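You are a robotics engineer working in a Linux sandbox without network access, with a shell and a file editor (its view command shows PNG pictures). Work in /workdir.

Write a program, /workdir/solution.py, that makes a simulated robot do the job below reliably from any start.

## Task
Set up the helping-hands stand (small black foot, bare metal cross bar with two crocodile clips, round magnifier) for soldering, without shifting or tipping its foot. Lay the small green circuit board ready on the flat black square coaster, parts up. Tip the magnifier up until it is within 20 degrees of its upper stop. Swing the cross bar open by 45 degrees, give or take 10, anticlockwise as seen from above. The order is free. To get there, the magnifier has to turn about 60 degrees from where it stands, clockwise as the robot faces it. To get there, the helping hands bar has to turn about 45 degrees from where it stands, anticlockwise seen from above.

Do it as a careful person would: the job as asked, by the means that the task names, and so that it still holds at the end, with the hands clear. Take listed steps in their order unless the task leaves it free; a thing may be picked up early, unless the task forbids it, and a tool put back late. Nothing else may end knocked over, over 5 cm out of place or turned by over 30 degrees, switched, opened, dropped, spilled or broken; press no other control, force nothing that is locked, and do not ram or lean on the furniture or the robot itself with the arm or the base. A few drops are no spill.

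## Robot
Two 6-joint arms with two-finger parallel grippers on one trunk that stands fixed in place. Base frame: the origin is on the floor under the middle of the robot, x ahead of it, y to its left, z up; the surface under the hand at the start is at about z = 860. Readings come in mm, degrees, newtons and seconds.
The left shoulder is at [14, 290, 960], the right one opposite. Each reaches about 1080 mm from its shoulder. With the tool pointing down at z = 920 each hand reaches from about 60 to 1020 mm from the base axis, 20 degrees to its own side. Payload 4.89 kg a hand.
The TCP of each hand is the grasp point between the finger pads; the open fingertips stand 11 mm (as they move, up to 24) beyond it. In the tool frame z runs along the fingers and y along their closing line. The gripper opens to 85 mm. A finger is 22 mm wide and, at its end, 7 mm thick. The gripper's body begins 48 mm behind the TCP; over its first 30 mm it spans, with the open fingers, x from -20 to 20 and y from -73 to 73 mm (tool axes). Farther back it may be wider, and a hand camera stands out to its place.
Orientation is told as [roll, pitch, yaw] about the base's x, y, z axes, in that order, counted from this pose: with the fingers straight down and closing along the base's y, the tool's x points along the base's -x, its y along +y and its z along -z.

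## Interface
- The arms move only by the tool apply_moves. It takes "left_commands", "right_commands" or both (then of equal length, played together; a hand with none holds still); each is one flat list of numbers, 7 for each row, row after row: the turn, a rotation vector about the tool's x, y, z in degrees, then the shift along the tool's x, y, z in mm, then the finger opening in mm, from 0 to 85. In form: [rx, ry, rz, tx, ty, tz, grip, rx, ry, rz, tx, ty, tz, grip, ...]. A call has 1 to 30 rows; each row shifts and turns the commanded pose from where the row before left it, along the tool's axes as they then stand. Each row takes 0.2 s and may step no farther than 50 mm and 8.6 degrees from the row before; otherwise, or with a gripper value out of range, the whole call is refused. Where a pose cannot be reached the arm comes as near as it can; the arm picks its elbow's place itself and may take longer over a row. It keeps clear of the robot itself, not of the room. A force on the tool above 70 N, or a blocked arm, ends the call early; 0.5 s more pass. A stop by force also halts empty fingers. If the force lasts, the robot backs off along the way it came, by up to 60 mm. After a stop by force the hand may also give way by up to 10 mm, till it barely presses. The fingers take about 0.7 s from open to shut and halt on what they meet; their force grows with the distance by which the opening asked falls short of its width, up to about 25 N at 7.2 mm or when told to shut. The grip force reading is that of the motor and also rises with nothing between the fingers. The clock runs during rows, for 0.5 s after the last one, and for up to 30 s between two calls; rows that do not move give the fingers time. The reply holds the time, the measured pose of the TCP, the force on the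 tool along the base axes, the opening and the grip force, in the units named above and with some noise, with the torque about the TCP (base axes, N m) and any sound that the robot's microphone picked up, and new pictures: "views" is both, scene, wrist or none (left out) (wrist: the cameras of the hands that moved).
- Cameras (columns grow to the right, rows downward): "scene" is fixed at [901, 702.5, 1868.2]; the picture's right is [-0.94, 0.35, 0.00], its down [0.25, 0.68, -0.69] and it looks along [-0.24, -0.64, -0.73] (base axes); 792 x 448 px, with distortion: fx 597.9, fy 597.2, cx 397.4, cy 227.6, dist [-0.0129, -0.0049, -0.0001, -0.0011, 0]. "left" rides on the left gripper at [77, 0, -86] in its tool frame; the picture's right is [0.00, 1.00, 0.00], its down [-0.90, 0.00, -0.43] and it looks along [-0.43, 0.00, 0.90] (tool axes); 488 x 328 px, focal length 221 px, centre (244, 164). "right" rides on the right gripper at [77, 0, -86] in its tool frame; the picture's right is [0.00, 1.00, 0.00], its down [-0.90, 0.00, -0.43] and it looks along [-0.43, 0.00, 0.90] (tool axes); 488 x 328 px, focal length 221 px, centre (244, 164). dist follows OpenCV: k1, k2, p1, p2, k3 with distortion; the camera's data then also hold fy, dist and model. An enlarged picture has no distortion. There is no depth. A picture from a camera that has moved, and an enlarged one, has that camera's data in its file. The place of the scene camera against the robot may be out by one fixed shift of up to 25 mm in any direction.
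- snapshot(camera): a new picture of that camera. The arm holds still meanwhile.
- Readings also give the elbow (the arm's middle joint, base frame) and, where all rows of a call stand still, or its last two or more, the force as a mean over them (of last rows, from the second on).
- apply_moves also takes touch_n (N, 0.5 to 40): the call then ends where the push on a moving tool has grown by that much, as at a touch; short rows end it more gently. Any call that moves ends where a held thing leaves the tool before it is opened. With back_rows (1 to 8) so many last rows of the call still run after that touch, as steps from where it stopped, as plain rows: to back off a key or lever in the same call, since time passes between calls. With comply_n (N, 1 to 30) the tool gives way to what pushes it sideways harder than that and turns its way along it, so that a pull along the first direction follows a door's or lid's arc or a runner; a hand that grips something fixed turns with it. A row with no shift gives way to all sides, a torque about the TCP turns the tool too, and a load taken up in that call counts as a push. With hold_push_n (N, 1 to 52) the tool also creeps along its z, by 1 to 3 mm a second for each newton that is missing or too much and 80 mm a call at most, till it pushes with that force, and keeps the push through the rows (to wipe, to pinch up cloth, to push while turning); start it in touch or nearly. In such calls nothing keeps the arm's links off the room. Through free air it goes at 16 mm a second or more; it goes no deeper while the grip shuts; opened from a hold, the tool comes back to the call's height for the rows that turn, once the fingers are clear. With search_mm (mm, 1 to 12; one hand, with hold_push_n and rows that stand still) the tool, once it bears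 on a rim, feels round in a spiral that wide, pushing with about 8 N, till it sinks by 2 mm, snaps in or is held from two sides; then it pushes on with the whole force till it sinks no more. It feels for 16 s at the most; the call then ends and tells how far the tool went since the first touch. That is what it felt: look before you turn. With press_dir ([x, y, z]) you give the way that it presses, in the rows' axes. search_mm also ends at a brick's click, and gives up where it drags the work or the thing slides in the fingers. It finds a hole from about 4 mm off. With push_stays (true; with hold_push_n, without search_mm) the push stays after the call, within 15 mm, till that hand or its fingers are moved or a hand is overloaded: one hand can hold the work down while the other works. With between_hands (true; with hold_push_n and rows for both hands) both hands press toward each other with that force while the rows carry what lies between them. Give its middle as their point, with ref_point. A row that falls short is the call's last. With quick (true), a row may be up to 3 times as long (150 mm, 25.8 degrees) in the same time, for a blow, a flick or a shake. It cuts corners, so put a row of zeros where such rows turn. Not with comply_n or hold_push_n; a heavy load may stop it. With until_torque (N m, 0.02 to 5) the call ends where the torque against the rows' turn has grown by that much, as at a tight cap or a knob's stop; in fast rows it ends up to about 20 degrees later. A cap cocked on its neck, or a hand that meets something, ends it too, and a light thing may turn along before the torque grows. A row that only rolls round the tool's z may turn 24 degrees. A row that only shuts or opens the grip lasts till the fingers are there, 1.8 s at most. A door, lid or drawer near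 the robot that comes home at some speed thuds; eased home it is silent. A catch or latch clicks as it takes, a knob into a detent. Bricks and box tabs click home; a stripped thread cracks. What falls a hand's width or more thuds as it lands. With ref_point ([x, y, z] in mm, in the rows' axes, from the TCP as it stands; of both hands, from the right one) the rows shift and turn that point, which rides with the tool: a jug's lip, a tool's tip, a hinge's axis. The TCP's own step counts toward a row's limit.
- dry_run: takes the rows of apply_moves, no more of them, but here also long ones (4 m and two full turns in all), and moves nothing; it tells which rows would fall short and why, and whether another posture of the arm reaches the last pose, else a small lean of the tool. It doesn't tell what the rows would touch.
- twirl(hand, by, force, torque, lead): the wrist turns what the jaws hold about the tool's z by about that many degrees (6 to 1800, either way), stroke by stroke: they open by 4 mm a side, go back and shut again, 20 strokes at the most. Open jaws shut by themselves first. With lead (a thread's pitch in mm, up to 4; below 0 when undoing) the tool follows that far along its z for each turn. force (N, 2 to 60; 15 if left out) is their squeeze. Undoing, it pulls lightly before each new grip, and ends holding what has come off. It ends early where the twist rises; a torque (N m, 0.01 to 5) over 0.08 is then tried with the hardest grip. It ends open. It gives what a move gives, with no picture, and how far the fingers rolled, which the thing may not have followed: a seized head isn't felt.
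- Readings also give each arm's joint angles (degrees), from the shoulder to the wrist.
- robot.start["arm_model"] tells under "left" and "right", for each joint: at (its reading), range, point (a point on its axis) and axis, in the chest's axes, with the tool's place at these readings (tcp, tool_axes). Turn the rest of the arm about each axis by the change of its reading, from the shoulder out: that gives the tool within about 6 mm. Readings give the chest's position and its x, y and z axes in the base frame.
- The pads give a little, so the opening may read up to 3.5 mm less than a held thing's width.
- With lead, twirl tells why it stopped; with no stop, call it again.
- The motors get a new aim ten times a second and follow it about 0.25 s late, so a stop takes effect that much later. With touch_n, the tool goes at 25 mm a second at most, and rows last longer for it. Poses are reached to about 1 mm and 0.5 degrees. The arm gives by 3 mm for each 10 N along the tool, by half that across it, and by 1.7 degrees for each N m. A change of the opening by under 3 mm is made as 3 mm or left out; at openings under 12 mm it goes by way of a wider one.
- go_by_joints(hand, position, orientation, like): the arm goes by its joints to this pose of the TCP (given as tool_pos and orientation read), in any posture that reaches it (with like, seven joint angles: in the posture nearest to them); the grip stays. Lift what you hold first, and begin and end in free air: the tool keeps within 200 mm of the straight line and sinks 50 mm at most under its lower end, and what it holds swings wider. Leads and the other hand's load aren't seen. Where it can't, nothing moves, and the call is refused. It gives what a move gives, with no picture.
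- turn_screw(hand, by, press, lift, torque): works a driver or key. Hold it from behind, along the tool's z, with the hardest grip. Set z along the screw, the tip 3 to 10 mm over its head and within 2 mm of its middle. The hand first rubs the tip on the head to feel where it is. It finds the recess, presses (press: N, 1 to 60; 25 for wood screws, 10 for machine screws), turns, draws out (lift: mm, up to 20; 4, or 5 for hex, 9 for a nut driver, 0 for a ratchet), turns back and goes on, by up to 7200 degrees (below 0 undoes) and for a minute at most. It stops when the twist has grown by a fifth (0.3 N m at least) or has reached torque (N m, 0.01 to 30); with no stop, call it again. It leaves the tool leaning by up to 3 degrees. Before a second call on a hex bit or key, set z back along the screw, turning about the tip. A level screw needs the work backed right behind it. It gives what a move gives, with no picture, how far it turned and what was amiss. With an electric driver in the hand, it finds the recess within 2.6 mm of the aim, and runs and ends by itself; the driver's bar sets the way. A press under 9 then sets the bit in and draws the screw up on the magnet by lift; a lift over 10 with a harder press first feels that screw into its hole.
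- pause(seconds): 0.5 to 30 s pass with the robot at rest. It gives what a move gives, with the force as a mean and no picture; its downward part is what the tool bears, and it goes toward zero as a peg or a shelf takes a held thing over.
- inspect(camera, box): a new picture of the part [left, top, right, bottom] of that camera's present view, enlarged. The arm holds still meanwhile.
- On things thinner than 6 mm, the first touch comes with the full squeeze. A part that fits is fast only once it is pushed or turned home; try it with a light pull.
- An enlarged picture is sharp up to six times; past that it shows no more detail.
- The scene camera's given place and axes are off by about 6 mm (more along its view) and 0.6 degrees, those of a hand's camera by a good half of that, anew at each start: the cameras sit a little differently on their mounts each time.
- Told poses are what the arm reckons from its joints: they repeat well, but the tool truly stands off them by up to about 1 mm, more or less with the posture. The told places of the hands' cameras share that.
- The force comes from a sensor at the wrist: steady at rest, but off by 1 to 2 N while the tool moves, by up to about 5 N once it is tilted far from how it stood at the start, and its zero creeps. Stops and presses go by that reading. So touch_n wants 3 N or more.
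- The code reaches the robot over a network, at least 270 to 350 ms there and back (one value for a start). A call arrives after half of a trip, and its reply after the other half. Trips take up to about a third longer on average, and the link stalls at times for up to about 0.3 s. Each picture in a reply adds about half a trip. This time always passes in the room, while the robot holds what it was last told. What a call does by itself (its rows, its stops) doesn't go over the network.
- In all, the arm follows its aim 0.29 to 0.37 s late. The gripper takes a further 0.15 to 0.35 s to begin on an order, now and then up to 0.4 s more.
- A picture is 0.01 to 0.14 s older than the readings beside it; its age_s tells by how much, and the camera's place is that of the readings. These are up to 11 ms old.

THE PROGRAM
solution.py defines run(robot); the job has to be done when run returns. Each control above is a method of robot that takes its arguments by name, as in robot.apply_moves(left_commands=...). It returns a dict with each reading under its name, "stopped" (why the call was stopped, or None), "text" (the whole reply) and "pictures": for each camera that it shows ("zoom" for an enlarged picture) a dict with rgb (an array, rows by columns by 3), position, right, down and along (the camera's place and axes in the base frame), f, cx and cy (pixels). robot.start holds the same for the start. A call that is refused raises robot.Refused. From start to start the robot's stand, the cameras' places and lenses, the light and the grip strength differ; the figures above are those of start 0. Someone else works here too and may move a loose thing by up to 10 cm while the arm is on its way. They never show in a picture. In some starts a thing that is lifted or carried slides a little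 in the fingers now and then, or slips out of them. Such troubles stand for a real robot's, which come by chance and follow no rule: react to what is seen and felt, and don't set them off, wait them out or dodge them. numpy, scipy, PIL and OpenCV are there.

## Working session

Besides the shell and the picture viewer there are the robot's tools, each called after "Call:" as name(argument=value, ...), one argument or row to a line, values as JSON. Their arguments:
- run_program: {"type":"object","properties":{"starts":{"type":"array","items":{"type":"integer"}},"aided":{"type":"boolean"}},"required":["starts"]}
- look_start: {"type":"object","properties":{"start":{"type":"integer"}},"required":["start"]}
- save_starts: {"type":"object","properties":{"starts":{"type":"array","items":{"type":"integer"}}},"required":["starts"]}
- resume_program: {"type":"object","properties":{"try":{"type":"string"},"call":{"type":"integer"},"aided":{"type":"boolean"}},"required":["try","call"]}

Start 0 reads:
clock: 0.0
left_tool_pos: [453.9, 138.2, 1236.5]
left_orientation: [0.0, 0.0, 0.0]
left_ft_force: [0.0, 0.0, 0.0]
left_wrist_torque: [0.0, 0.0, 0.0]
left_gripper_width: 85.1
left_grip_force: 0.1
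left_joint angles: [19.5, -2.0, 0.0, 78.2, 76.2, 90.0, 19.5]
left_elbow: [42.9, 417.9, 1385.0]
right_tool_pos: [518.9, -212.2, 1173.5]
right_orientation: [-0.1, 0.1, 0.0]
right_ft_force: [0.0, 0.0, 0.0]
right_wrist_torque: [0.0, 0.0, 0.0]
right_gripper_width: 85.1
right_grip_force: 0.0
right_joint angles: [9.0, -0.6, 0.0, 86.1, 85.4, 90.1, 9.0]
right_elbow: [53.9, -414.0, 1384.8]
chest position: [0.1, 0.1, 960.1]
chest axes: [[1.0, -0.0002, 0.0], [0.0002, 1.0, 0.0], [0.0, 0.0, 1.0]]
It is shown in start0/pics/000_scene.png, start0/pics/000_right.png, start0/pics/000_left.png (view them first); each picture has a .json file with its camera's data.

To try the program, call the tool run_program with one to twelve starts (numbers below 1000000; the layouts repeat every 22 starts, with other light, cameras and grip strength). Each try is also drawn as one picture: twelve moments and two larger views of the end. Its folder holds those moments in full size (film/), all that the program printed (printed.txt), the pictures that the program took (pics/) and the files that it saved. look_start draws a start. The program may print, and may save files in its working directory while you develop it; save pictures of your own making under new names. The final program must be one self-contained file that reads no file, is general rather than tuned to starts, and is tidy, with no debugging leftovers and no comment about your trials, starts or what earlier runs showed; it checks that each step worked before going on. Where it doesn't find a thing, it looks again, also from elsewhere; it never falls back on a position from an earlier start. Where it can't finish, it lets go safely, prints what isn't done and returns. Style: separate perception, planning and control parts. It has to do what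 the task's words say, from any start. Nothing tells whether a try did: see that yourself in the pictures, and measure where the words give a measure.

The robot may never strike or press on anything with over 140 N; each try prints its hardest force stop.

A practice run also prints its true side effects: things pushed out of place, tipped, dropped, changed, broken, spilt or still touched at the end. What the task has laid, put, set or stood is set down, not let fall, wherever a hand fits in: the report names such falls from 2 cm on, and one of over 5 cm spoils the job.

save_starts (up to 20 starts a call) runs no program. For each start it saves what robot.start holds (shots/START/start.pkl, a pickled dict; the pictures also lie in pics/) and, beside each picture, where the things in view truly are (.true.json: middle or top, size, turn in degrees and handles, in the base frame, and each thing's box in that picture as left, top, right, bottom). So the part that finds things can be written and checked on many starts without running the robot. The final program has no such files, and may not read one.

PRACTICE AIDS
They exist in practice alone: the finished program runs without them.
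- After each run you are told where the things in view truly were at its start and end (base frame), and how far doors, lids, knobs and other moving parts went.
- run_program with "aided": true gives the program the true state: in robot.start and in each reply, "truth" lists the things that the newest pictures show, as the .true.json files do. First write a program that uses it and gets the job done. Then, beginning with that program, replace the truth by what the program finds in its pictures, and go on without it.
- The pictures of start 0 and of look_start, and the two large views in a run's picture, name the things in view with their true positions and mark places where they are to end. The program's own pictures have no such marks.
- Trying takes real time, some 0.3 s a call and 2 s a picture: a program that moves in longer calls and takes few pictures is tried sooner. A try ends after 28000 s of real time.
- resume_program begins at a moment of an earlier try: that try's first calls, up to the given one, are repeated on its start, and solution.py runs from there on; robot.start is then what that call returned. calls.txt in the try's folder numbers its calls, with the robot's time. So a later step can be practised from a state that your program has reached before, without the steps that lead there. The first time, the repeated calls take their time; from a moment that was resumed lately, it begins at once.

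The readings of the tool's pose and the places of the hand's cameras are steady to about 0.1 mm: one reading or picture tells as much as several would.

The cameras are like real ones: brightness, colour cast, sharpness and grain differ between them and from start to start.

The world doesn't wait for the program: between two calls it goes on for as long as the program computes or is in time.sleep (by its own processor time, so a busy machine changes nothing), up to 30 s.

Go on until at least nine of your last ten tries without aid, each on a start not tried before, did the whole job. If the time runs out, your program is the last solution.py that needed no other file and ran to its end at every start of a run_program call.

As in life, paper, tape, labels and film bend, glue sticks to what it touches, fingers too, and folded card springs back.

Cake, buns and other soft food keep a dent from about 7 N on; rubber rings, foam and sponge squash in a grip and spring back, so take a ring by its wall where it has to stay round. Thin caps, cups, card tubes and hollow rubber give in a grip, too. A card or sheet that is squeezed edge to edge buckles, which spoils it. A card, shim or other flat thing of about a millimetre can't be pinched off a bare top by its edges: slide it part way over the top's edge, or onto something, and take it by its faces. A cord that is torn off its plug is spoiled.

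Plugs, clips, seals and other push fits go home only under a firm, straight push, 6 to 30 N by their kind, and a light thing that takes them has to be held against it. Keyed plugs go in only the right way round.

```bash
cd /workdir; ls -laR . | head -50; for f in start0/pics/*.json; do echo $f; cat $f; echo; done; nproc; python3 -c "import cv2,scipy,numpy,sys;print(cv2.__version__,scipy.__version__,numpy.__version__,sys.version)"
```

```text
.:
total 16
drwxr-xr-x  4 agent agent 4096 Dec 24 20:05 .
drwxr-xr-x 22 root  root  4096 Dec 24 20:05 ..
drwxr-xr-x  2 agent agent 4096 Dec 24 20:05 pics
drwxr-xr-x  3 agent agent 4096 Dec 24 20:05 start0

./pics:
total 8
drwxr-xr-x 2 agent agent 4096 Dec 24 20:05 .
drwxr-xr-x 4 agent agent 4096 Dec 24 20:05 ..

./start0:
total 12
drwxr-xr-x 3 agent agent 4096 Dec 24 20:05 .
drwxr-xr-x 4 agent agent 4096 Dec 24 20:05 ..
drwxr-xr-x 2 agent agent 4096 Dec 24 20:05 pics

./start0/pics:
total 1120
drwxr-xr-x 2 agent agent   4096 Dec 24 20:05 .
drwxr-xr-x 3 agent agent   4096 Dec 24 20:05 ..
-rw-r--r-- 1 agent agent    194 Jan  1  1970 000_left.json
-rw-r--r-- 1 agent agent 259915 Jan  1  1970 000_left.png
-rw-r--r-- 1 agent agent    195 Jan  1  1970 000_right.json
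-rw-r--r-- 1 agent agent 295906 Jan  1  1970 000_right.png
-rw-r--r-- 1 agent agent    276 Jan  1  1970 000_scene.json
-rw-r--r-- 1 agent agent 561500 Jan  1  1970 000_scene.png
start0/pics/000_left.json
{"position": [377.9, 139.0, 1321.9], "right": [0.0019, 1.0, 0.0003], "down": [0.9027, -0.0019, 0.4305], "along": [0.4305, -0.0006, -0.9027], "f": 221.3, "cx": 244.0, "cy": 164.0, "age_s": 0.049}
start0/pics/000_right.json
{"position": [442.3, -212.4, 1259.6], "right": [0.0018, 1.0, -0.0011], "down": [0.9033, -0.0012, 0.4291], "along": [0.4291, -0.0018, -0.9033], "f": 221.3, "cx": 244.0, "cy": 164.0, "age_s": 0.05}
start0/pics/000_scene.json
{"position": [901.0, 702.5, 1868.2], "right": [-0.9372, 0.3487, 0.0], "down": [0.2535, 0.6813, -0.6866], "along": [-0.2395, -0.6435, -0.727], "f": 597.9, "cx": 397.4, "cy": 227.6, "fy": 597.2, "dist": [-0.0129, -0.0049, -0.0001, -0.0011, 0], "model": "radial", "age_s": 0.077}
2
4.12.0 1.16.1 2.3.5 3.13.15 (main, Aug  5 2026, 12:25:43) [GCC 15.3.0]
```

View /workdir/start0/pics/000_scene.png

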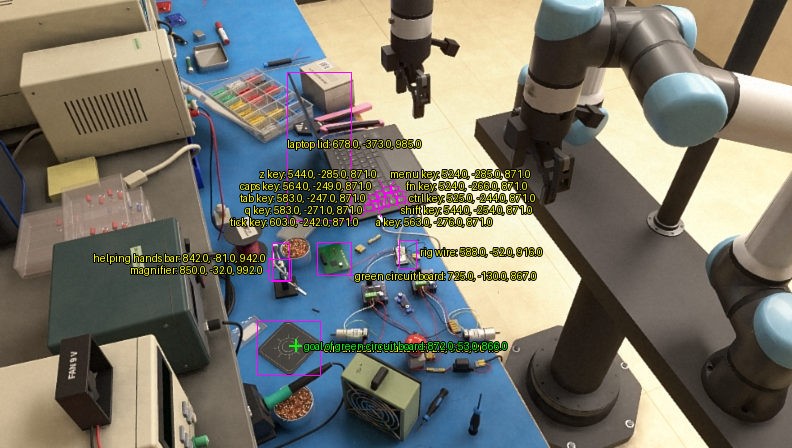

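View /workdir/start0/pics/000_right.png

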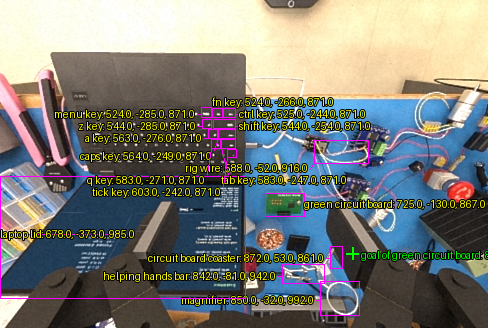

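View /workdir/start0/pics/000_left.png

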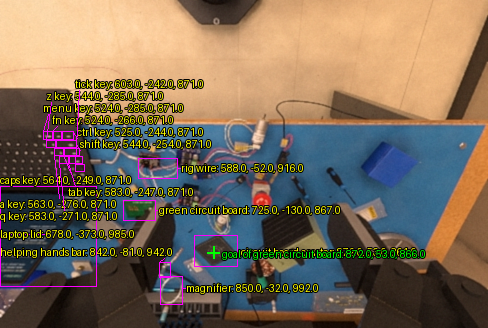

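Call:
save_starts(
  starts=[0,1,2,3,4,5,6,7,8,9,10,11,12,13,14,15,16,17,18,19],
)

```text
shots/0: start.pkl, pics/000_scene.true.json, pics/000_right.true.json, pics/000_left.true.json
shots/1: start.pkl, pics/000_scene.true.json, pics/000_right.true.json, pics/000_left.true.json
shots/2: start.pkl, pics/000_scene.true.json, pics/000_right.true.json, pics/000_left.true.json
shots/3: start.pkl, pics/000_scene.true.json, pics/000_right.true.json, pics/000_left.true.json
shots/4: start.pkl, pics/000_scene.true.json, pics/000_right.true.json, pics/000_left.true.json
shots/5: start.pkl, pics/000_scene.true.json, pics/000_right.true.json, pics/000_left.true.json
shots/6: start.pkl, pics/000_scene.true.json, pics/000_right.true.json, pics/000_left.true.json
shots/7: start.pkl, pics/000_scene.true.json, pics/000_right.true.json, pics/000_left.true.json
shots/8: start.pkl, pics/000_scene.true.json, pics/000_right.true.json, pics/000_left.true.json
shots/9: start.pkl, pics/000_scene.true.json, pics/000_right.true.json, pics/000_left.true.json
shots/10: start.pkl, pics/000_scene.true.json, pics/000_right.true.json, pics/000_left.true.json
shots/11: start.pkl, pics/000_scene.true.json, pics/000_right.true.json, pics/000_left.true.json
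shots/12: start.pkl, pics/000_scene.true.json, pics/000_right.true.json, pics/000_left.true.json
shots/13: start.pkl, pics/000_scene.true.json, pics/000_right.true.json, pics/000_left.true.json
shots/14: start.pkl, pics/000_scene.true.json, pics/000_right.true.json, pics/000_left.true.json
shots/15: start.pkl, pics/000_scene.true.json, pics/000_right.true.json, pics/000_left.true.json
shots/16: start.pkl, pics/000_scene.true.json, pics/000_right.true.json, pics/000_left.true.json
shots/17: start.pkl, pics/000_scene.true.json, pics/000_right.true.json, pics/000_left.true.json
shots/18: start.pkl, pics/000_scene.true.json, pics/000_right.true.json, pics/000_left.true.json
shots/19: start.pkl, pics/000_scene.true.json, pics/000_right.true.json, pics/000_left.true.json
```

Call:
save_starts(
  starts=[20,21,22,23,24,25,26,27,28,29,30,31,32,33,34,35,36,37,38,39],
)

```text
shots/20: start.pkl, pics/000_scene.true.json, pics/000_right.true.json, pics/000_left.true.json
shots/21: start.pkl, pics/000_scene.true.json, pics/000_right.true.json, pics/000_left.true.json
shots/22: start.pkl, pics/000_scene.true.json, pics/000_right.true.json, pics/000_left.true.json
shots/23: start.pkl, pics/000_scene.true.json, pics/000_right.true.json, pics/000_left.true.json
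shots/24: start.pkl, pics/000_scene.true.json, pics/000_right.true.json, pics/000_left.true.json
shots/25: start.pkl, pics/000_scene.true.json, pics/000_right.true.json, pics/000_left.true.json
shots/26: start.pkl, pics/000_scene.true.json, pics/000_right.true.json, pics/000_left.true.json
shots/27: start.pkl, pics/000_scene.true.json, pics/000_right.true.json, pics/000_left.true.json
shots/28: start.pkl, pics/000_scene.true.json, pics/000_right.true.json, pics/000_left.true.json
shots/29: start.pkl, pics/000_scene.true.json, pics/000_right.true.json, pics/000_left.true.json
shots/30: start.pkl, pics/000_scene.true.json, pics/000_right.true.json, pics/000_left.true.json
shots/31: start.pkl, pics/000_scene.true.json, pics/000_right.true.json, pics/000_left.true.json
shots/32: start.pkl, pics/000_scene.true.json, pics/000_right.true.json, pics/000_left.true.json
shots/33: start.pkl, pics/000_scene.true.json, pics/000_right.true.json, pics/000_left.true.json
shots/34: start.pkl, pics/000_scene.true.json, pics/000_right.true.json, pics/000_left.true.json
shots/35: start.pkl, pics/000_scene.true.json, pics/000_right.true.json, pics/000_left.true.json
shots/36: start.pkl, pics/000_scene.true.json, pics/000_right.true.json, pics/000_left.true.json
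shots/37: start.pkl, pics/000_scene.true.json, pics/000_right.true.json, pics/000_left.true.json
shots/38: start.pkl, pics/000_scene.true.json, pics/000_right.true.json, pics/000_left.true.json
shots/39: start.pkl, pics/000_scene.true.json, pics/000_right.true.json, pics/000_left.true.json
```

```bash
cd /workdir; ls shots/0 shots/0/pics; cat shots/0/pics/000_scene.true.json; echo; python3 -c "
import pickle
s=pickle.load(open('shots/0/start.pkl','rb'))
for k,v in s.items():
    if k=='pictures':
        for c,p in v.items(): print(c,{a:(b if a!='rgb' else b.shape) for a,b in p.items()})
    else: print(k,repr(v))
"
```

```text
shots/0:
pics
start.pkl

shots/0/pics:
000_left.json
000_left.png
000_left.true.json
000_right.json
000_right.png
000_right.true.json
000_scene.json
000_scene.png
000_scene.true.json
{"time_s": 0.0, "things": [{"name": "green circuit board", "centre": [725.0, -130.0, 867.0], "size": [80.0, 55.0, 15.0], "yaw": -90.0, "tilt": 0, "foot_top_z": [860.0, 875.0], "box": [317, 242, 351, 275]}, {"name": "circuit board coaster", "centre": [872.0, 53.0, 861.0], "size": [92.0, 92.0, 3.0], "yaw": -57.0, "tilt": 0, "foot_top_z": [860.0, 863.0], "box": [257, 321, 320, 375]}, {"name": "magnifier", "centre": [850.0, -32.0, 992.0], "moves": "turns", "axis": [0.99, -0.14, 0.0], "pivot": [846.0, -62.0, 964.0], "now": -0.0, "shut_open": [-40.0, 70.0], "box": [269, 259, 291, 280]}, {"name": "helping hands bar", "centre": [842.0, -81.0, 942.0], "moves": "turns", "axis": [0.0, 0.0, 1.0], "pivot": [842.0, -89.0, 938.0], "now": 0.0, "shut_open": [-90.0, 90.0], "box": [272, 243, 289, 281]}, {"name": "laptop lid", "centre": [678.0, -373.0, 985.0], "handles": [[699.0, -373.0, 1089.0]], "moves": "turns", "axis": [0.01, 1.0, 0.0], "pivot": [654.0, -216.0, 874.0], "now": 101.8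, "shut_open": [0.0, 135.0], "box": [287, 72, 351, 220]}, {"name": "ctrl key", "centre": [525.0, -244.0, 871.0], "handles": [[525.0, -244.0, 873.0]], "moves": "slides", "axis": [0.0, 0.0, -1.0], "now": -0.0, "shut_open": [0.0, 1.0], "box": [396, 196, 405, 203]}, {"name": "shift key", "centre": [544.0, -254.0, 871.0], "handles": [[544.0, -254.0, 873.0]], "moves": "slides", "axis": [0.0, 0.0, -1.0], "now": -0.0, "shut_open": [0.0, 1.0], "box": [385, 192, 397, 205]}, {"name": "fn key", "centre": [524.0, -266.0, 871.0], "handles": [[524.0, -266.0, 873.0]], "moves": "slides", "axis": [0.0, 0.0, -1.0], "now": -0.0, "shut_open": [0.0, 1.0], "box": [392, 191, 402, 196]}, {"name": "caps key", "centre": [564.0, -249.0, 871.0], "handles": [[564.0, -249.0, 873.0]], "moves": "slides", "axis": [0.0, 0.0, -1.0], "now": -0.0, "shut_open": [0.0, 1.0], "box": [378, 197, 389, 207]}, {"name": "rig wire", "centre": [588.0, -52.0, 916.0], "corners": [[589.0, -7.0, 918.0], [580.0, -8.0, 905.0], [572.0, -90.0, 885.0], [585.0, -85.0, 913.0]], "top_z": 927.0, "box": [399, 240, 416, 268]}, {"name": "tab key", "centre": [583.0, -247.0, 871.0], "handles": [[583.0, -247.0, 873.0]], "moves": "slides", "axis": [0.0, 0.0, -1.0], "now": -0.0, "shut_open": [0.0, 1.0], "box": [372, 200, 382, 209]}, {"name": "menu key", "centre": [524.0, -285.0, 871.0], "handles": [[524.0, -285.0, 873.0]], "moves": "slides", "axis": [0.0, 0.0, -1.0], "now": -0.0, "shut_open": [0.0, 1.0], "box": [390, 186, 398, 191]}, {"name": "z key", "centre": [544.0, -285.0, 871.0], "handles": [[544.0, -285.0, 873.0]], "moves": "slides", "axis": [0.0, 0.0, -1.0], "now": -0.0, "shut_open": [0.0, 1.0], "box": [383, 187, 391, 193]}, {"name": "a key", "centre": [563.0, -276.0, 871.0], "handles": [[563.0, -276.0, 873.0]], "moves": "slides", "axis":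 [0.0, 0.0, -1.0], "now": -0.0, "shut_open": [0.0, 1.0], "box": [376, 191, 384, 197]}, {"name": "q key", "centre": [583.0, -271.0, 871.0], "handles": [[583.0, -271.0, 873.0]], "moves": "slides", "axis": [0.0, 0.0, -1.0], "now": -0.0, "shut_open": [0.0, 1.0], "box": [369, 195, 378, 201]}, {"name": "tick key", "centre": [603.0, -242.0, 871.0], "handles": [[603.0, -242.0, 873.0]], "moves": "slides", "axis": [0.0, 0.0, -1.0], "now": -0.0, "shut_open": [0.0, 1.0], "box": [365, 205, 374, 211]}]}
stopped None
text 'clock: 0.0\nleft_tool_pos: [453.9, 138.2, 1236.5]\nleft_orientation: [0.0, 0.0, 0.0]\nleft_ft_force: [0.0, 0.0, 0.0]\nleft_wrist_torque: [0.0, 0.0, 0.0]\nleft_gripper_width: 85.1\nleft_grip_force: 0.1\nleft_joint angles: [19.5, -2.0, 0.0, 78.2, 76.2, 90.0, 19.5]\nleft_elbow: [42.9, 417.9, 1385.0]\nright_tool_pos: [518.9, -212.2, 1173.5]\nright_orientation: [-0.1, 0.1, 0.0]\nright_ft_force: [0.0, 0.0, 0.0]\nright_wrist_torque: [0.0, 0.0, 0.0]\nright_gripper_width: 85.1\nright_grip_force: 0.0\nright_joint angles: [9.0, -0.6, 0.0, 86.1, 85.4, 90.1, 9.0]\nright_elbow: [53.9, -414.0, 1384.8]\nchest position: [0.1, 0.1, 960.1]\nchest axes: [[1.0, -0.0002, 0.0], [0.0002, 1.0, 0.0], [0.0, 0.0, 1.0]]'
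clock 0.0
left_tool_pos [453.9, 138.2, 1236.5]
left_orientation [0.0, 0.0, 0.0]
left_ft_force [0.0, 0.0, 0.0]
left_wrist_torque [0.0, 0.0, 0.0]
left_gripper_width 85.1
left_grip_force 0.1
left_joint angles [19.5, -2.0, 0.0, 78.2, 76.2, 90.0, 19.5]
left_elbow [42.9, 417.9, 1385.0]
right_tool_pos [518.9, -212.2, 1173.5]
right_orientation [-0.1, 0.1, 0.0]
right_ft_force [0.0, 0.0, 0.0]
right_wrist_torque [0.0, 0.0, 0.0]
right_gripper_width 85.1
right_grip_force 0.0
right_joint angles [9.0, -0.6, 0.0, 86.1, 85.4, 90.1, 9.0]
right_elbow [53.9, -414.0, 1384.8]
chest position [0.1, 0.1, 960.1]
chest axes [[1.0, -0.0002, 0.0], [0.0002, 1.0, 0.0], [0.0, 0.0, 1.0]]
scene {'position': array([ 901. ,  702.5, 1868.2]), 'right': array([-0.9372,  0.3487,  0.    ]), 'down': array([ 0.2535,  0.6813, -0.6866]), 'along': array([-0.2395, -0.6435, -0.727 ]), 'f': 597.9, 'cx': 397.4, 'cy': 227.6, 'fy': 597.2, 'dist': array([-0.0129, -0.0049, -0.0001, -0.0011,  0.    ]), 'model': 'radial', 'age_s': 0.077, 'rgb': (448, 792, 3)}
right {'position': array([ 442.3, -212.4, 1259.6]), 'right': array([ 0.0018,  1.    , -0.0011]), 'down': array([ 0.9033, -0.0012,  0.4291]), 'along': array([ 0.4291, -0.0018, -0.9033]), 'f': 221.3, 'cx': 244.0, 'cy': 164.0, 'age_s': 0.05, 'rgb': (328, 488, 3)}
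left {'position': array([ 377.9,  139. , 1321.9]), 'right': array([1.9e-03, 1.0e+00, 3.0e-04]), 'down': array([ 0.9027, -0.0019,  0.4305]), 'along': array([ 4.305e-01, -6.000e-04, -9.027e-01]), 'f': 221.3, 'cx': 244.0, 'cy': 164.0, 'age_s': 0.049, 'rgb': (328, 488, 3)}
arm_model {'left': {'at': [19.52, -2.05, 0.0, 78.21, 76.15, 90.01, 19.51], 'range': [[-170.0, 170.0], [-95.0, 112.0], [0.0, 0.0], [2.0, 164.0], [-66.0, 273.0], [-170.0, 170.0], [-175.0, 175.0]], 'point': [[60.0, 420.0, 0.0], [13.9, 289.9, 0.0], [13.9, 289.9, 0.0], [43.4, 418.5, 424.7], [402.1, 291.3, 518.5], [359.7, 171.6, 518.5], [453.9, 138.2, 418.4]], 'axis': [[0.0, 0.0, -1.0], [0.3341, 0.9425, 0.0], [0.0, 0.0, 0.0], [0.3341, 0.9425, 0.0], [-0.3341, -0.9425, 0.0], [0.9425, -0.3341, -0.0003], [0.0002, -0.0003, 1.0]], 'slides': [False, False, False, False, False, False, False], 'tcp': [453.9, 138.3, 276.4], 'tool_axes': [[-1.0, 0.0002, 0.0002], [0.0002, 1.0, 0.0003], [-0.0002, 0.0003, -1.0]]}, 'right': {'at': [8.96, -0.6, 0.0, 86.1, 85.4, 90.06, 8.96], 'range': [[-170.0, 170.0], [-95.0, 112.0], [0.0, 0.0], [2.0, 164.0], [-66.0, 273.0], [-170.0, 170.0], [-175.0, 175.0]], 'point': [[60.0, -420.0, 0.0], [38.5, -283.7, 0.0], [38.5, -283.7, 0.0], [54.5, -413.8, 425.0], [440.6, -352.9, 455.7], [420.8, -227.4, 455.7], [519.4, -212.0, 355.5]], 'axis': [[0.0, 0.0, 1.0], [-0.1558, 0.9878, 0.0], [0.0, 0.0, 0.0], [-0.1558, 0.9878, 0.0], [0.1558, -0.9878, 0.0], [-0.9878, -0.1558, 0.0018], [-0.0017, -0.0012, -1.0]], 'slides': [False, False, False, False, False, False, False], 'tcp': [519.2, -212.2, 213.5], 'tool_axes': [[-1.0, 0.0, 0.0017], [0.0, 1.0, -0.0012], [-0.0017, -0.0012, -1.0]]}}
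```

View /workdir/shots/0/pics/000_scene.png

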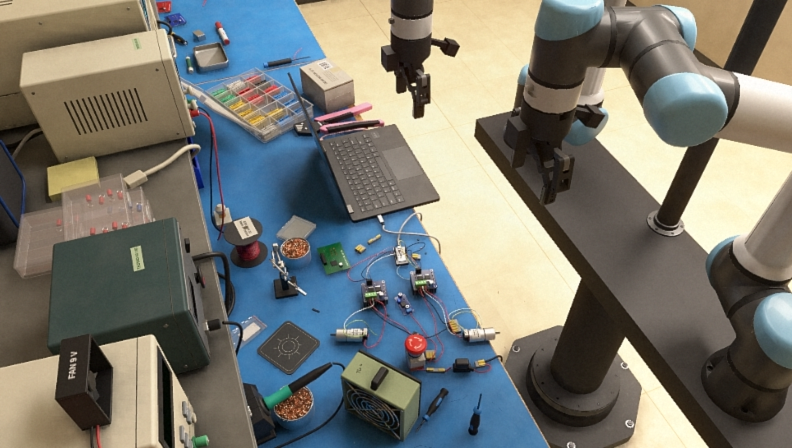

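```bash
cd /workdir; cat > summ.py <<'E'
import json,pickle,sys,numpy as np
for s in range(40):
    T={}
    for c in ('scene','left','right'):
        for t in json.load(open(f'shots/{s}/pics/000_{c}.true.json'))['things']: T.setdefault(t['name'],t)
    st=pickle.load(open(f'shots/{s}/start.pkl','rb'))
    b=T.get('green circuit board');c=T.get('circuit board coaster');m=T.get('magnifier');h=T.get('helping hands bar')
    print(s,'B',b and (b['centre'],b['yaw'],b['size']),'C',c and (c['centre'],c['yaw'],c['size'][0]))
    print('    M',m and (m['centre'],m['pivot'],m['axis'],m['now'],m['shut_open']),'H',h and (h['centre'],h['pivot'],h['now']))
    if s<22: print('    L',st['left_tool_pos'],'R',st['right_tool_pos'],'cam',st['scene']['position'],st['chest position'],[n for n in T if 'key' not in n][4:])
E
python3 summ.py
```

```text
0 B ([725.0, -130.0, 867.0], -90.0, [80.0, 55.0, 15.0]) C ([872.0, 53.0, 861.0], -57.0, 92.0)
    M ([850.0, -32.0, 992.0], [846.0, -62.0, 964.0], [0.99, -0.14, 0.0], -0.0, [-40.0, 70.0]) H ([842.0, -81.0, 942.0], [842.0, -89.0, 938.0], 0.0)Traceback (most recent call last):
  File "/workdir/summ.py", line 10, in <module>
    if s<22: print('    L',st['left_tool_pos'],'R',st['right_tool_pos'],'cam',st['scene']['position'],st['chest position'],[n for n in T if 'key' not in n][4:])
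                                                                              ~~^^^^^^^^^
KeyError: 'scene'
```

```bash
cd /workdir; mkdir -p v; python3 -c "
import cv2,numpy as np
ims=[cv2.imread(f'shots/{s}/pics/000_scene.png') for s in range(1,7)]
cv2.imwrite('v/a.png',np.vstack([np.hstack(ims[i:i+2]) for i in (0,2,4)]))
"
```

```text
(no output)
```

View /workdir/v/a.png

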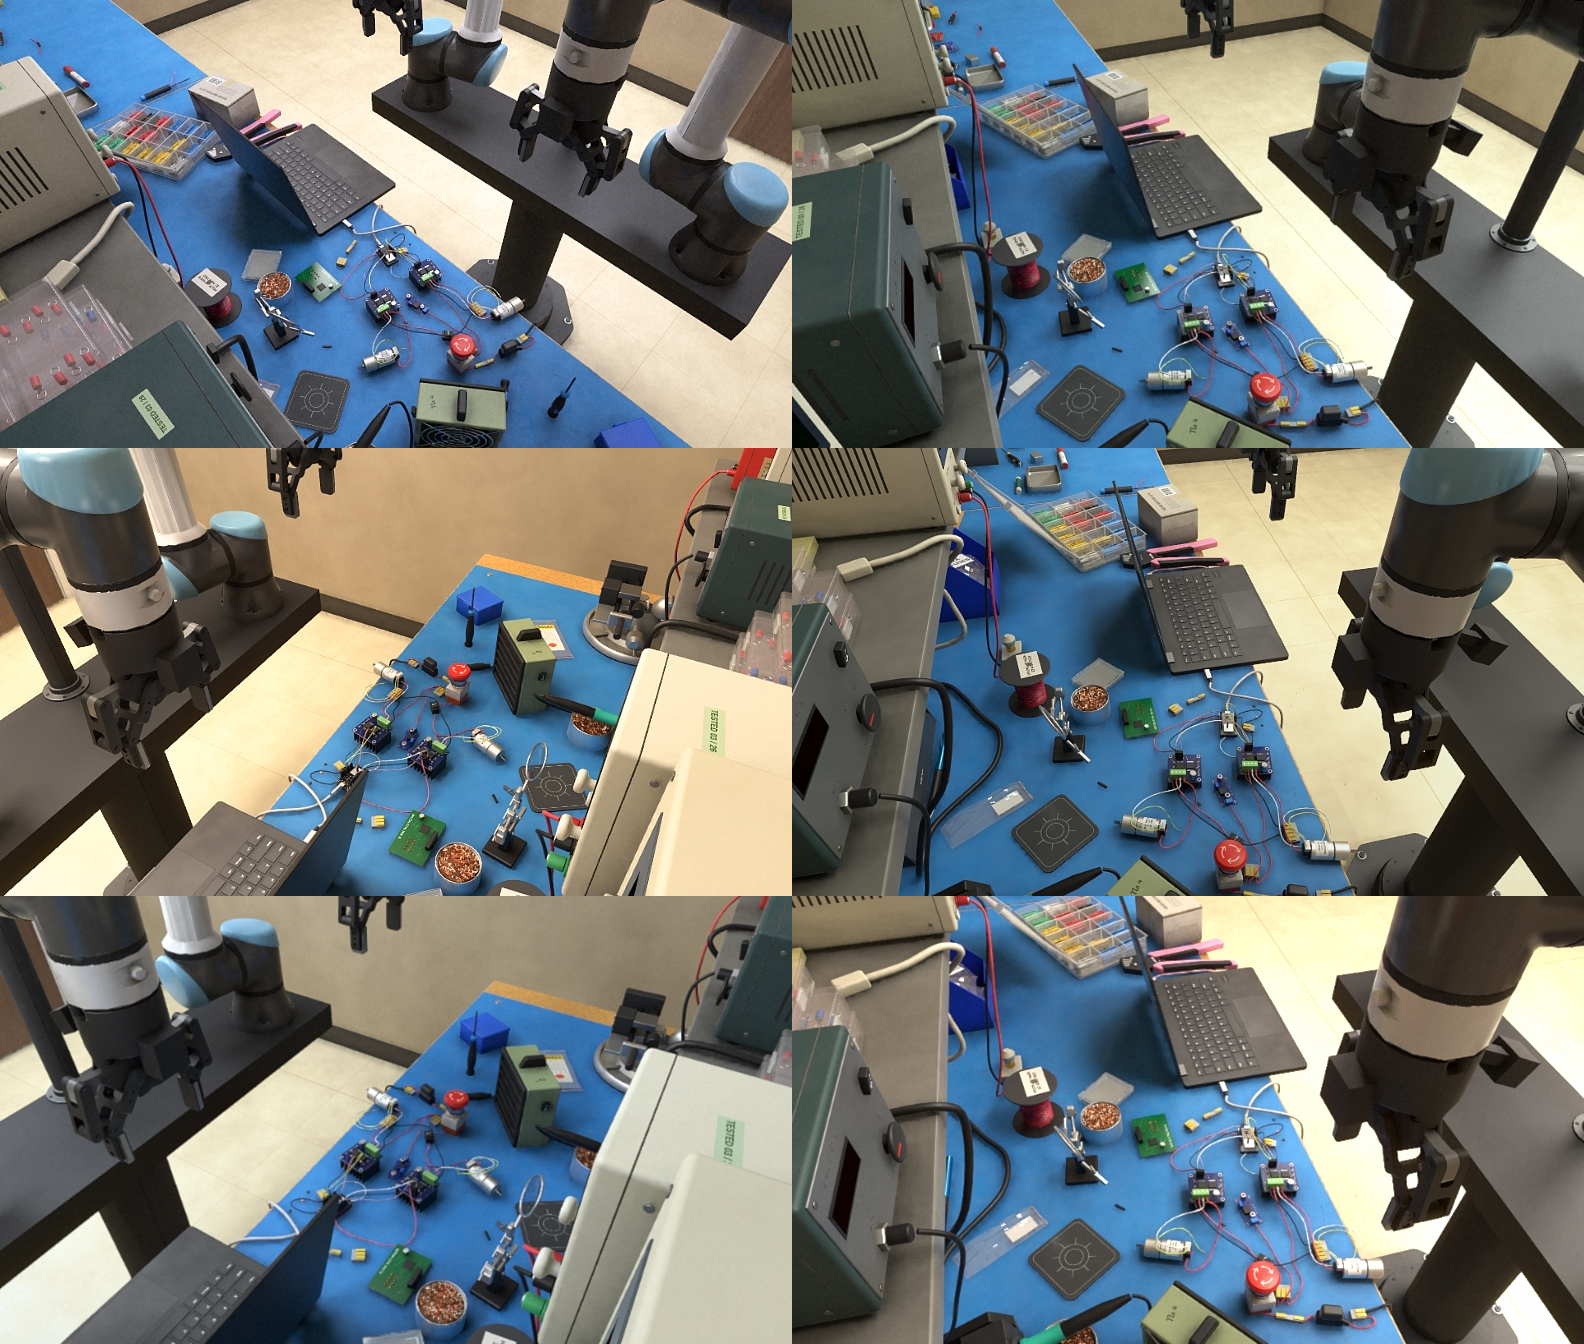

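```bash
cd /workdir; sed -i "s/st\['scene'\]\['position'\]/st['pictures']['scene']['position']/" summ.py; python3 summ.py
```

```text
0 B ([725.0, -130.0, 867.0], -90.0, [80.0, 55.0, 15.0]) C ([872.0, 53.0, 861.0], -57.0, 92.0)
    M ([850.0, -32.0, 992.0], [846.0, -62.0, 964.0], [0.99, -0.14, 0.0], -0.0, [-40.0, 70.0]) H ([842.0, -81.0, 942.0], [842.0, -89.0, 938.0], 0.0)
    L [453.9, 138.2, 1236.5] R [518.9, -212.2, 1173.5] cam [ 901.   702.5 1868.2] [0.1, 0.1, 960.1] ['laptop lid', 'rig wire']
1 B ([725.0, -80.0, 867.0], -90.0, [80.0, 55.0, 15.0]) C ([871.0, 103.0, 861.0], -57.0, 92.0)
    M ([850.0, 18.0, 992.0], [846.0, -12.0, 964.0], [0.99, -0.14, 0.0], -0.0, [-40.0, 70.0]) H ([842.0, -31.0, 942.0], [842.0, -39.0, 938.0], 0.0)
    L [514.7, 222.6, 1221.2] R [441.5, -174.6, 1222.5] cam [ 990.1  414.9 1656.8] [-0.2, -0.0, 960.1] ['emergency stop button', 'gear motor', 'rig wire', 'fuse holder', 'encoder wire', 'wired two-way connector', 'wired five-way connector']
2 B ([675.0, -130.0, 867.0], -90.0, [80.0, 55.0, 15.0]) C ([821.0, 53.0, 861.0], -57.0, 92.0)
    M ([800.0, -32.0, 992.0], [796.0, -62.0, 964.0], [0.99, -0.14, 0.0], -0.0, [-40.0, 70.0]) H ([792.0, -81.0, 942.0], [792.0, -89.0, 938.0], 0.0)
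    L [524.4, 196.8, 1163.8] R [474.5, -298.4, 1188.3] cam [ 851.9  507.6 1525.4] [0.0, -0.1, 960.0] ['emergency stop button', 'laptop lid', 'fuse holder', 'emergency stop switch', 'standing screwdriver', 'fume extractor', 'connector lever', 'gear motor']
3 B ([725.0, -30.0, 867.0], -90.0, [80.0, 55.0, 15.0]) C ([872.0, 153.0, 861.0], -57.0, 92.0)
    M ([850.0, 68.0, 992.0], [846.0, 38.0, 964.0], [0.99, -0.14, 0.0], -0.0, [-40.0, 70.0]) H ([842.0, 19.0, 942.0], [842.0, 11.0, 938.0], 0.0)
    L [438.1, 182.7, 1235.8] R [521.0, -208.1, 1150.6] cam [ 929.2 -501.1 1591.4] [0.0, 0.2, 960.0] ['laptop lid']
4 B ([725.0, -130.0, 867.0], -90.0, [80.0, 55.0, 15.0]) C ([871.0, 53.0, 861.0], -57.0, 92.0)
    M ([850.0, -32.0, 992.0], [846.0, -62.0, 964.0], [0.99, -0.14, 0.0], -0.0, [-40.0, 70.0]) H ([842.0, -81.0, 942.0], [842.0, -89.0, 938.0], 0.0)
    L [528.2, 185.8, 1140.9] R [478.0, -292.1, 1145.5] cam [ 788.   509.3 1564.6] [0.1, -0.0, 959.9] ['emergency stop button', 'laptop lid', 'gear motor', 'fuse holder', 'motor shaft', 'connector lever', 'rig wire']
5 B ([725.0, -80.0, 867.0], -90.0, [80.0, 55.0, 15.0]) C ([872.0, 103.0, 861.0], -57.0, 92.0)
    M ([850.0, 18.0, 992.0], [846.0, -12.0, 964.0], [0.99, -0.14, 0.0], -0.0, [-40.0, 70.0]) H ([842.0, -31.0, 942.0], [842.0, -39.0, 938.0], 0.0)
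    L [527.0, 191.4, 1191.4] R [518.0, -214.5, 1136.1] cam [ 943.8 -499.7 1536.6] [0.1, 0.1, 960.1] ['laptop lid']
6 B ([675.0, -130.0, 867.0], -90.0, [80.0, 55.0, 15.0]) C ([821.0, 53.0, 861.0], -57.0, 92.0)
    M ([800.0, -32.0, 992.0], [796.0, -62.0, 964.0], [0.99, -0.14, 0.0], -0.0, [-40.0, 70.0]) H ([792.0, -81.0, 942.0], [792.0, -89.0, 938.0], 0.0)
    L [562.1, 230.6, 1188.0] R [588.3, -340.9, 1182.4] cam [ 774.6  480.9 1564.6] [-0.1, 0.0, 959.9] ['laptop lid', 'emergency stop button', 'fume extractor', 'standing screwdriver', 'extractor fan', 'power supply button', 'emergency stop switch']
7 B ([725.0, -30.0, 867.0], -90.0, [80.0, 55.0, 15.0]) C ([871.0, 153.0, 861.0], -57.0, 92.0)
    M ([850.0, 68.0, 992.0], [846.0, 38.0, 964.0], [0.99, -0.14, 0.0], -0.0, [-40.0, 70.0]) H ([842.0, 19.0, 942.0], [842.0, 11.0, 938.0], 0.0)
    L [509.5, 233.0, 1198.7] R [458.1, -124.5, 1175.6] cam [ 726.9  584.3 1573. ] [-0.1, 0.1, 960.1] ['emergency stop button', 'rig wire', 'laptop lid']
8 B ([725.0, -130.0, 867.0], -90.0, [80.0, 55.0, 15.0]) C ([872.0, 53.0, 861.0], -57.0, 92.0)
    M ([850.0, -32.0, 992.0], [846.0, -62.0, 964.0], [0.99, -0.14, 0.0], -0.0, [-40.0, 70.0]) H ([842.0, -81.0, 942.0], [842.0, -89.0, 938.0], 0.0)
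    L [441.7, 172.7, 1215.6] R [535.5, -323.6, 1173.2] cam [ 419.2  466.9 1585.4] [0.0, -0.1, 960.0] ['laptop lid']
9 B ([725.0, -80.0, 867.0], -90.0, [80.0, 55.0, 15.0]) C ([872.0, 103.0, 861.0], -57.0, 92.0)
    M ([850.0, 18.0, 992.0], [846.0, -12.0, 964.0], [0.99, -0.14, 0.0], -0.0, [-40.0, 70.0]) H ([842.0, -31.0, 942.0], [842.0, -39.0, 938.0], 0.0)
    L [498.6, 255.6, 1228.2] R [528.7, -285.3, 1163.3] cam [ 926.3 -669.9 1462.6] [0.1, 0.0, 960.1] ['laptop lid']
10 B ([675.0, -130.0, 867.0], -90.0, [80.0, 55.0, 15.0]) C ([821.0, 53.0, 861.0], -57.0, 92.0)
    M ([800.0, -32.0, 992.0], [796.0, -62.0, 964.0], [0.99, -0.14, 0.0], -0.0, [-40.0, 70.0]) H ([792.0, -81.0, 942.0], [792.0, -89.0, 938.0], 0.0)
    L [532.3, 175.8, 1153.4] R [488.5, -274.7, 1156.5] cam [ 852.  -652.4 1403.5] [-0.1, -0.2, 960.0] ['emergency stop button', 'laptop lid', 'emergency stop switch', 'fuse holder', 'rig wire']
11 B ([725.0, -30.0, 867.0], -90.0, [80.0, 55.0, 15.0]) C ([871.0, 153.0, 861.0], -57.0, 92.0)
    M ([850.0, 68.0, 992.0], [846.0, 38.0, 964.0], [0.99, -0.14, 0.0], -0.0, [-40.0, 70.0]) H ([842.0, 19.0, 942.0], [842.0, 11.0, 938.0], 0.0)
    L [439.7, 176.6, 1234.6] R [450.0, -150.7, 1220.4] cam [ 891.2  555.3 1572.6] [-0.0, 0.0, 960.1] ['laptop lid']
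12 B ([725.0, -130.0, 867.0], -90.0, [80.0, 55.0, 15.0]) C ([872.0, 53.0, 861.0], -57.0, 92.0)
    M ([850.0, -32.0, 992.0], [846.0, -62.0, 964.0], [0.99, -0.14, 0.0], -0.0, [-40.0, 70.0]) H ([842.0, -81.0, 942.0], [842.0, -89.0, 938.0], 0.0)
    L [530.6, 181.0, 1159.1] R [489.1, -273.8, 1192.5] cam [ 935.2 -533.9 1597. ] [0.1, 0.1, 960.0] ['emergency stop button', 'gear motor', 'fuse holder', 'rig wire', 'encoder wire', 'laptop lid', 'wired two-way connector', 'wired five-way connector', 'emergency stop switch']
13 B ([725.0, -80.0, 867.0], -90.0, [80.0, 55.0, 15.0]) C ([872.0, 103.0, 861.0], -57.0, 92.0)
    M ([850.0, 18.0, 992.0], [846.0, -12.0, 964.0], [0.99, -0.14, 0.0], -0.0, [-40.0, 70.0]) H ([842.0, -31.0, 942.0], [842.0, -39.0, 938.0], 0.0)
    L [549.6, 281.6, 1157.8] R [519.9, -208.9, 1182.2] cam [1004.6  352.1 1671.5] [0.2, -0.1, 960.0] ['emergency stop button', 'laptop lid', 'standing screwdriver', 'fuse holder', 'connector lever', 'wired two-way connector', 'gear motor', 'rig wire', 'emergency stop switch', 'fume extractor']
14 B ([675.0, -130.0, 867.0], -90.0, [80.0, 55.0, 15.0]) C ([822.0, 53.0, 861.0], -57.0, 92.0)
    M ([800.0, -32.0, 992.0], [796.0, -62.0, 964.0], [0.99, -0.14, 0.0], -0.0, [-40.0, 70.0]) H ([792.0, -81.0, 942.0], [792.0, -89.0, 938.0], 0.0)
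    L [462.5, 105.8, 1175.7] R [585.6, -300.1, 1178.0] cam [ 585.2  809.1 1648.9] [-0.0, -0.3, 959.9] ['laptop lid', 'current knob', 'voltage knob', 'emergency stop button', 'rig wire', 'encoder wire']
15 B ([725.0, -30.0, 867.0], -90.0, [80.0, 55.0, 15.0]) C ([871.0, 153.0, 861.0], -57.0, 92.0)
    M ([850.0, 68.0, 992.0], [846.0, 38.0, 964.0], [0.99, -0.14, 0.0], -0.0, [-40.0, 70.0]) H ([842.0, 19.0, 942.0], [842.0, 11.0, 938.0], 0.0)
    L [505.4, 242.5, 1225.0] R [540.8, -147.3, 1142.6] cam [ 795.7  518.2 1629.6] [-0.1, -0.0, 960.1] ['laptop lid']
16 B ([725.0, -130.0, 867.0], -90.0, [80.0, 55.0, 15.0]) C ([872.0, 53.0, 861.0], -57.0, 92.0)
    M ([850.0, -32.0, 992.0], [846.0, -62.0, 964.0], [0.99, -0.14, 0.0], -0.0, [-40.0, 70.0]) H ([842.0, -81.0, 942.0], [842.0, -89.0, 938.0], 0.0)
    L [440.3, 175.0, 1215.1] R [514.0, -224.8, 1155.1] cam [ 728.1  532.4 1593.5] [0.2, 0.2, 960.1] ['laptop lid']
17 B ([725.0, -80.0, 867.0], -90.0, [80.0, 55.0, 15.0]) C ([872.0, 103.0, 861.0], -57.0, 92.0)
    M ([850.0, 18.0, 992.0], [846.0, -12.0, 964.0], [0.99, -0.14, 0.0], -0.0, [-40.0, 70.0]) H ([842.0, -31.0, 942.0], [842.0, -39.0, 938.0], 0.0)
    L [524.9, 195.6, 1178.7] R [506.7, -238.2, 1202.4] cam [ 924.5 -461.7 1621.8] [-0.0, -0.1, 959.9] ['emergency stop button', 'laptop lid', 'rig wire', 'gear motor', 'encoder wire', 'fuse holder', 'wired five-way connector', 'emergency stop switch']
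18 B ([675.0, -130.0, 867.0], -90.0, [80.0, 55.0, 15.0]) C ([822.0, 53.0, 861.0], -57.0, 92.0)
    M ([800.0, -32.0, 992.0], [796.0, -62.0, 964.0], [0.99, -0.14, 0.0], -0.0, [-40.0, 70.0]) H ([792.0, -81.0, 942.0], [792.0, -89.0, 938.0], 0.0)
    L [461.2, 110.0, 1182.0] R [562.4, -311.1, 1201.6] cam [ 831.4  386.4 1578.2] [-0.0, 0.1, 960.0] ['laptop lid', 'emergency stop button', 'rig wire', 'current knob', 'encoder wire', 'voltage knob', 'gear motor', 'wired five-way connector']
19 B ([725.0, -30.0, 867.0], -90.0, [80.0, 55.0, 15.0]) C ([871.0, 153.0, 861.0], -57.0, 92.0)
    M ([850.0, 68.0, 992.0], [846.0, 38.0, 964.0], [0.99, -0.14, 0.0], -0.0, [-40.0, 70.0]) H ([842.0, 19.0, 942.0], [842.0, 11.0, 938.0], 0.0)
    L [505.8, 241.8, 1229.7] R [537.9, -155.8, 1147.8] cam [ 864.5  719.6 1911.2] [-0.1, -0.0, 959.9] ['laptop lid']
20 B ([675.0, -130.0, 867.0], -90.0, [80.0, 55.0, 15.0]) C ([822.0, 53.0, 861.0], -57.0, 92.0)
    M ([800.0, -32.0, 992.0], [796.0, -62.0, 964.0], [0.99, -0.14, 0.0], -0.0, [-40.0, 70.0]) H ([792.0, -81.0, 942.0], [792.0, -89.0, 938.0], 0.0)
    L [436.9, 184.8, 1240.1] R [499.8, -254.1, 1237.2] cam [ 817.6 -466.1 1687.1] [-0.1, 0.1, 960.0] ['laptop lid', 'emergency stop button']
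21 B ([725.0, -30.0, 867.0], -90.0, [80.0, 55.0, 15.0]) C ([872.0, 153.0, 861.0], -57.0, 92.0)
    M ([850.0, 68.0, 992.0], [846.0, 38.0, 964.0], [0.99, -0.14, 0.0], -0.0, [-40.0, 70.0]) H ([842.0, 19.0, 942.0], [842.0, 11.0, 938.0], 0.0)
    L [576.3, 224.3, 1149.1] R [511.7, -229.3, 1179.1] cam [ 929.6  447.2 1604.8] [-0.1, -0.2, 960.0] ['emergency stop button', 'laptop lid', 'rig wire', 'emergency stop switch', 'motor rig switch', 'encoder wire']
22 B ([725.0, -130.0, 867.0], -90.0, [80.0, 55.0, 15.0]) C ([872.0, 53.0, 861.0], -57.0, 92.0)
    M ([850.0, -32.0, 992.0], [846.0, -62.0, 964.0], [0.99, -0.14, 0.0], -0.0, [-40.0, 70.0]) H ([842.0, -81.0, 942.0], [842.0, -89.0, 938.0], 0.0)
23 B ([725.0, -80.0, 867.0], -90.0, [80.0, 55.0, 15.0]) C ([871.0, 103.0, 861.0], -57.0, 92.0)
    M ([850.0, 18.0, 992.0], [846.0, -12.0, 964.0], [0.99, -0.14, 0.0], -0.0, [-40.0, 70.0]) H ([842.0, -31.0, 942.0], [842.0, -39.0, 938.0], 0.0)
24 B ([675.0, -130.0, 867.0], -90.0, [80.0, 55.0, 15.0]) C ([822.0, 53.0, 861.0], -57.0, 92.0)
    M ([800.0, -32.0, 992.0], [796.0, -62.0, 964.0], [0.99, -0.14, 0.0], -0.0, [-40.0, 70.0]) H ([792.0, -81.0, 942.0], [792.0, -89.0, 938.0], 0.0)
25 B ([725.0, -30.0, 867.0], -90.0, [80.0, 55.0, 15.0]) C ([872.0, 153.0, 861.0], -57.0, 92.0)
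    M ([850.0, 68.0, 992.0], [846.0, 38.0, 964.0], [0.99, -0.14, 0.0], -0.0, [-40.0, 70.0]) H ([842.0, 19.0, 942.0], [842.0, 11.0, 938.0], 0.0)
26 B ([725.0, -130.0, 867.0], -90.0, [80.0, 55.0, 15.0]) C ([872.0, 53.0, 861.0], -57.0, 92.0)
    M ([850.0, -32.0, 992.0], [846.0, -62.0, 964.0], [0.99, -0.14, 0.0], -0.0, [-40.0, 70.0]) H ([842.0, -81.0, 942.0], [842.0, -89.0, 938.0], 0.0)
27 B ([725.0, -80.0, 867.0], -90.0, [80.0, 55.0, 15.0]) C ([872.0, 103.0, 861.0], -57.0, 92.0)
    M ([850.0, 18.0, 992.0], [846.0, -12.0, 964.0], [0.99, -0.14, 0.0], -0.0, [-40.0, 70.0]) H ([842.0, -31.0, 942.0], [842.0, -39.0, 938.0], 0.0)
28 B ([675.0, -130.0, 867.0], -90.0, [80.0, 55.0, 15.0]) C ([822.0, 53.0, 861.0], -57.0, 92.0)
    M ([800.0, -32.0, 992.0], [796.0, -62.0, 964.0], [0.99, -0.14, 0.0], -0.0, [-40.0, 70.0]) H ([792.0, -81.0, 942.0], [792.0, -89.0, 938.0], 0.0)
29 B ([725.0, -30.0, 867.0], -90.0, [80.0, 55.0, 15.0]) C ([871.0, 153.0, 861.0], -57.0, 92.0)
    M ([850.0, 68.0, 992.0], [846.0, 38.0, 964.0], [0.99, -0.14, 0.0], -0.0, [-40.0, 70.0]) H ([842.0, 19.0, 942.0], [842.0, 11.0, 938.0], 0.0)
30 B ([725.0, -130.0, 867.0], -90.0, [80.0, 55.0, 15.0]) C ([872.0, 53.0, 861.0], -57.0, 92.0)
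    M ([850.0, -32.0, 992.0], [846.0, -62.0, 964.0], [0.99, -0.14, 0.0], -0.0, [-40.0, 70.0]) H ([842.0, -81.0, 942.0], [842.0, -89.0, 938.0], 0.0)
31 B ([725.0, -80.0, 867.0], -90.0, [80.0, 55.0, 15.0]) C ([872.0, 103.0, 861.0], -57.0, 92.0)
    M ([850.0, 18.0, 992.0], [846.0, -12.0, 964.0], [0.99, -0.14, 0.0], -0.0, [-40.0, 70.0]) H ([842.0, -31.0, 942.0], [842.0, -39.0, 938.0], 0.0)
32 B ([675.0, -130.0, 867.0], -90.0, [80.0, 55.0, 15.0]) C ([822.0, 53.0, 861.0], -57.0, 92.0)
    M ([800.0, -32.0, 992.0], [796.0, -62.0, 964.0], [0.99, -0.14, 0.0], -0.0, [-40.0, 70.0]) H ([792.0, -81.0, 942.0], [792.0, -89.0, 938.0], 0.0)
33 B ([725.0, -30.0, 867.0], -90.0, [80.0, 55.0, 15.0]) C ([872.0, 153.0, 861.0], -57.0, 92.0)
    M ([850.0, 68.0, 992.0], [846.0, 38.0, 964.0], [0.99, -0.14, 0.0], -0.0, [-40.0, 70.0]) H ([842.0, 19.0, 942.0], [842.0, 11.0, 938.0], 0.0)
34 B ([725.0, -130.0, 867.0], -90.0, [80.0, 55.0, 15.0]) C ([872.0, 53.0, 861.0], -57.0, 92.0)
    M ([850.0, -32.0, 992.0], [846.0, -62.0, 964.0], [0.99, -0.14, 0.0], -0.0, [-40.0, 70.0]) H ([842.0, -81.0, 942.0], [842.0, -89.0, 938.0], 0.0)
35 B ([725.0, -80.0, 867.0], -90.0, [80.0, 55.0, 15.0]) C ([872.0, 103.0, 861.0], -57.0, 92.0)
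    M ([850.0, 18.0, 992.0], [846.0, -12.0, 964.0], [0.99, -0.14, 0.0], -0.0, [-40.0, 70.0]) H ([842.0, -31.0, 942.0], [842.0, -39.0, 938.0], 0.0)
36 B ([675.0, -130.0, 867.0], -90.0, [80.0, 55.0, 15.0]) C ([822.0, 53.0, 861.0], -57.0, 92.0)
    M ([800.0, -32.0, 992.0], [796.0, -62.0, 964.0], [0.99, -0.14, 0.0], -0.0, [-40.0, 70.0]) H ([792.0, -81.0, 942.0], [792.0, -89.0, 938.0], 0.0)
37 B ([725.0, -30.0, 867.0], -90.0, [80.0, 55.0, 15.0]) C ([871.0, 153.0, 861.0], -57.0, 92.0)
    M ([850.0, 68.0, 992.0], [846.0, 38.0, 964.0], [0.99, -0.14, 0.0], -0.0, [-40.0, 70.0]) H ([842.0, 19.0, 942.0], [842.0, 11.0, 938.0], 0.0)
38 B ([725.0, -130.0, 867.0], -90.0, [80.0, 55.0, 15.0]) C ([872.0, 53.0, 861.0], -57.0, 92.0)
    M ([850.0, -32.0, 992.0], [846.0, -62.0, 964.0], [0.99, -0.14, 0.0], -0.0, [-40.0, 70.0]) H ([842.0, -81.0, 942.0], [842.0, -89.0, 938.0], 0.0)
39 B ([725.0, -80.0, 867.0], -90.0, [80.0, 55.0, 15.0]) C ([872.0, 103.0, 861.0], -57.0, 92.0)
    M ([850.0, 18.0, 992.0], [846.0, -12.0, 964.0], [0.99, -0.14, 0.0], -0.0, [-40.0, 70.0]) H ([842.0, -31.0, 942.0], [842.0, -39.0, 938.0], 0.0)
```

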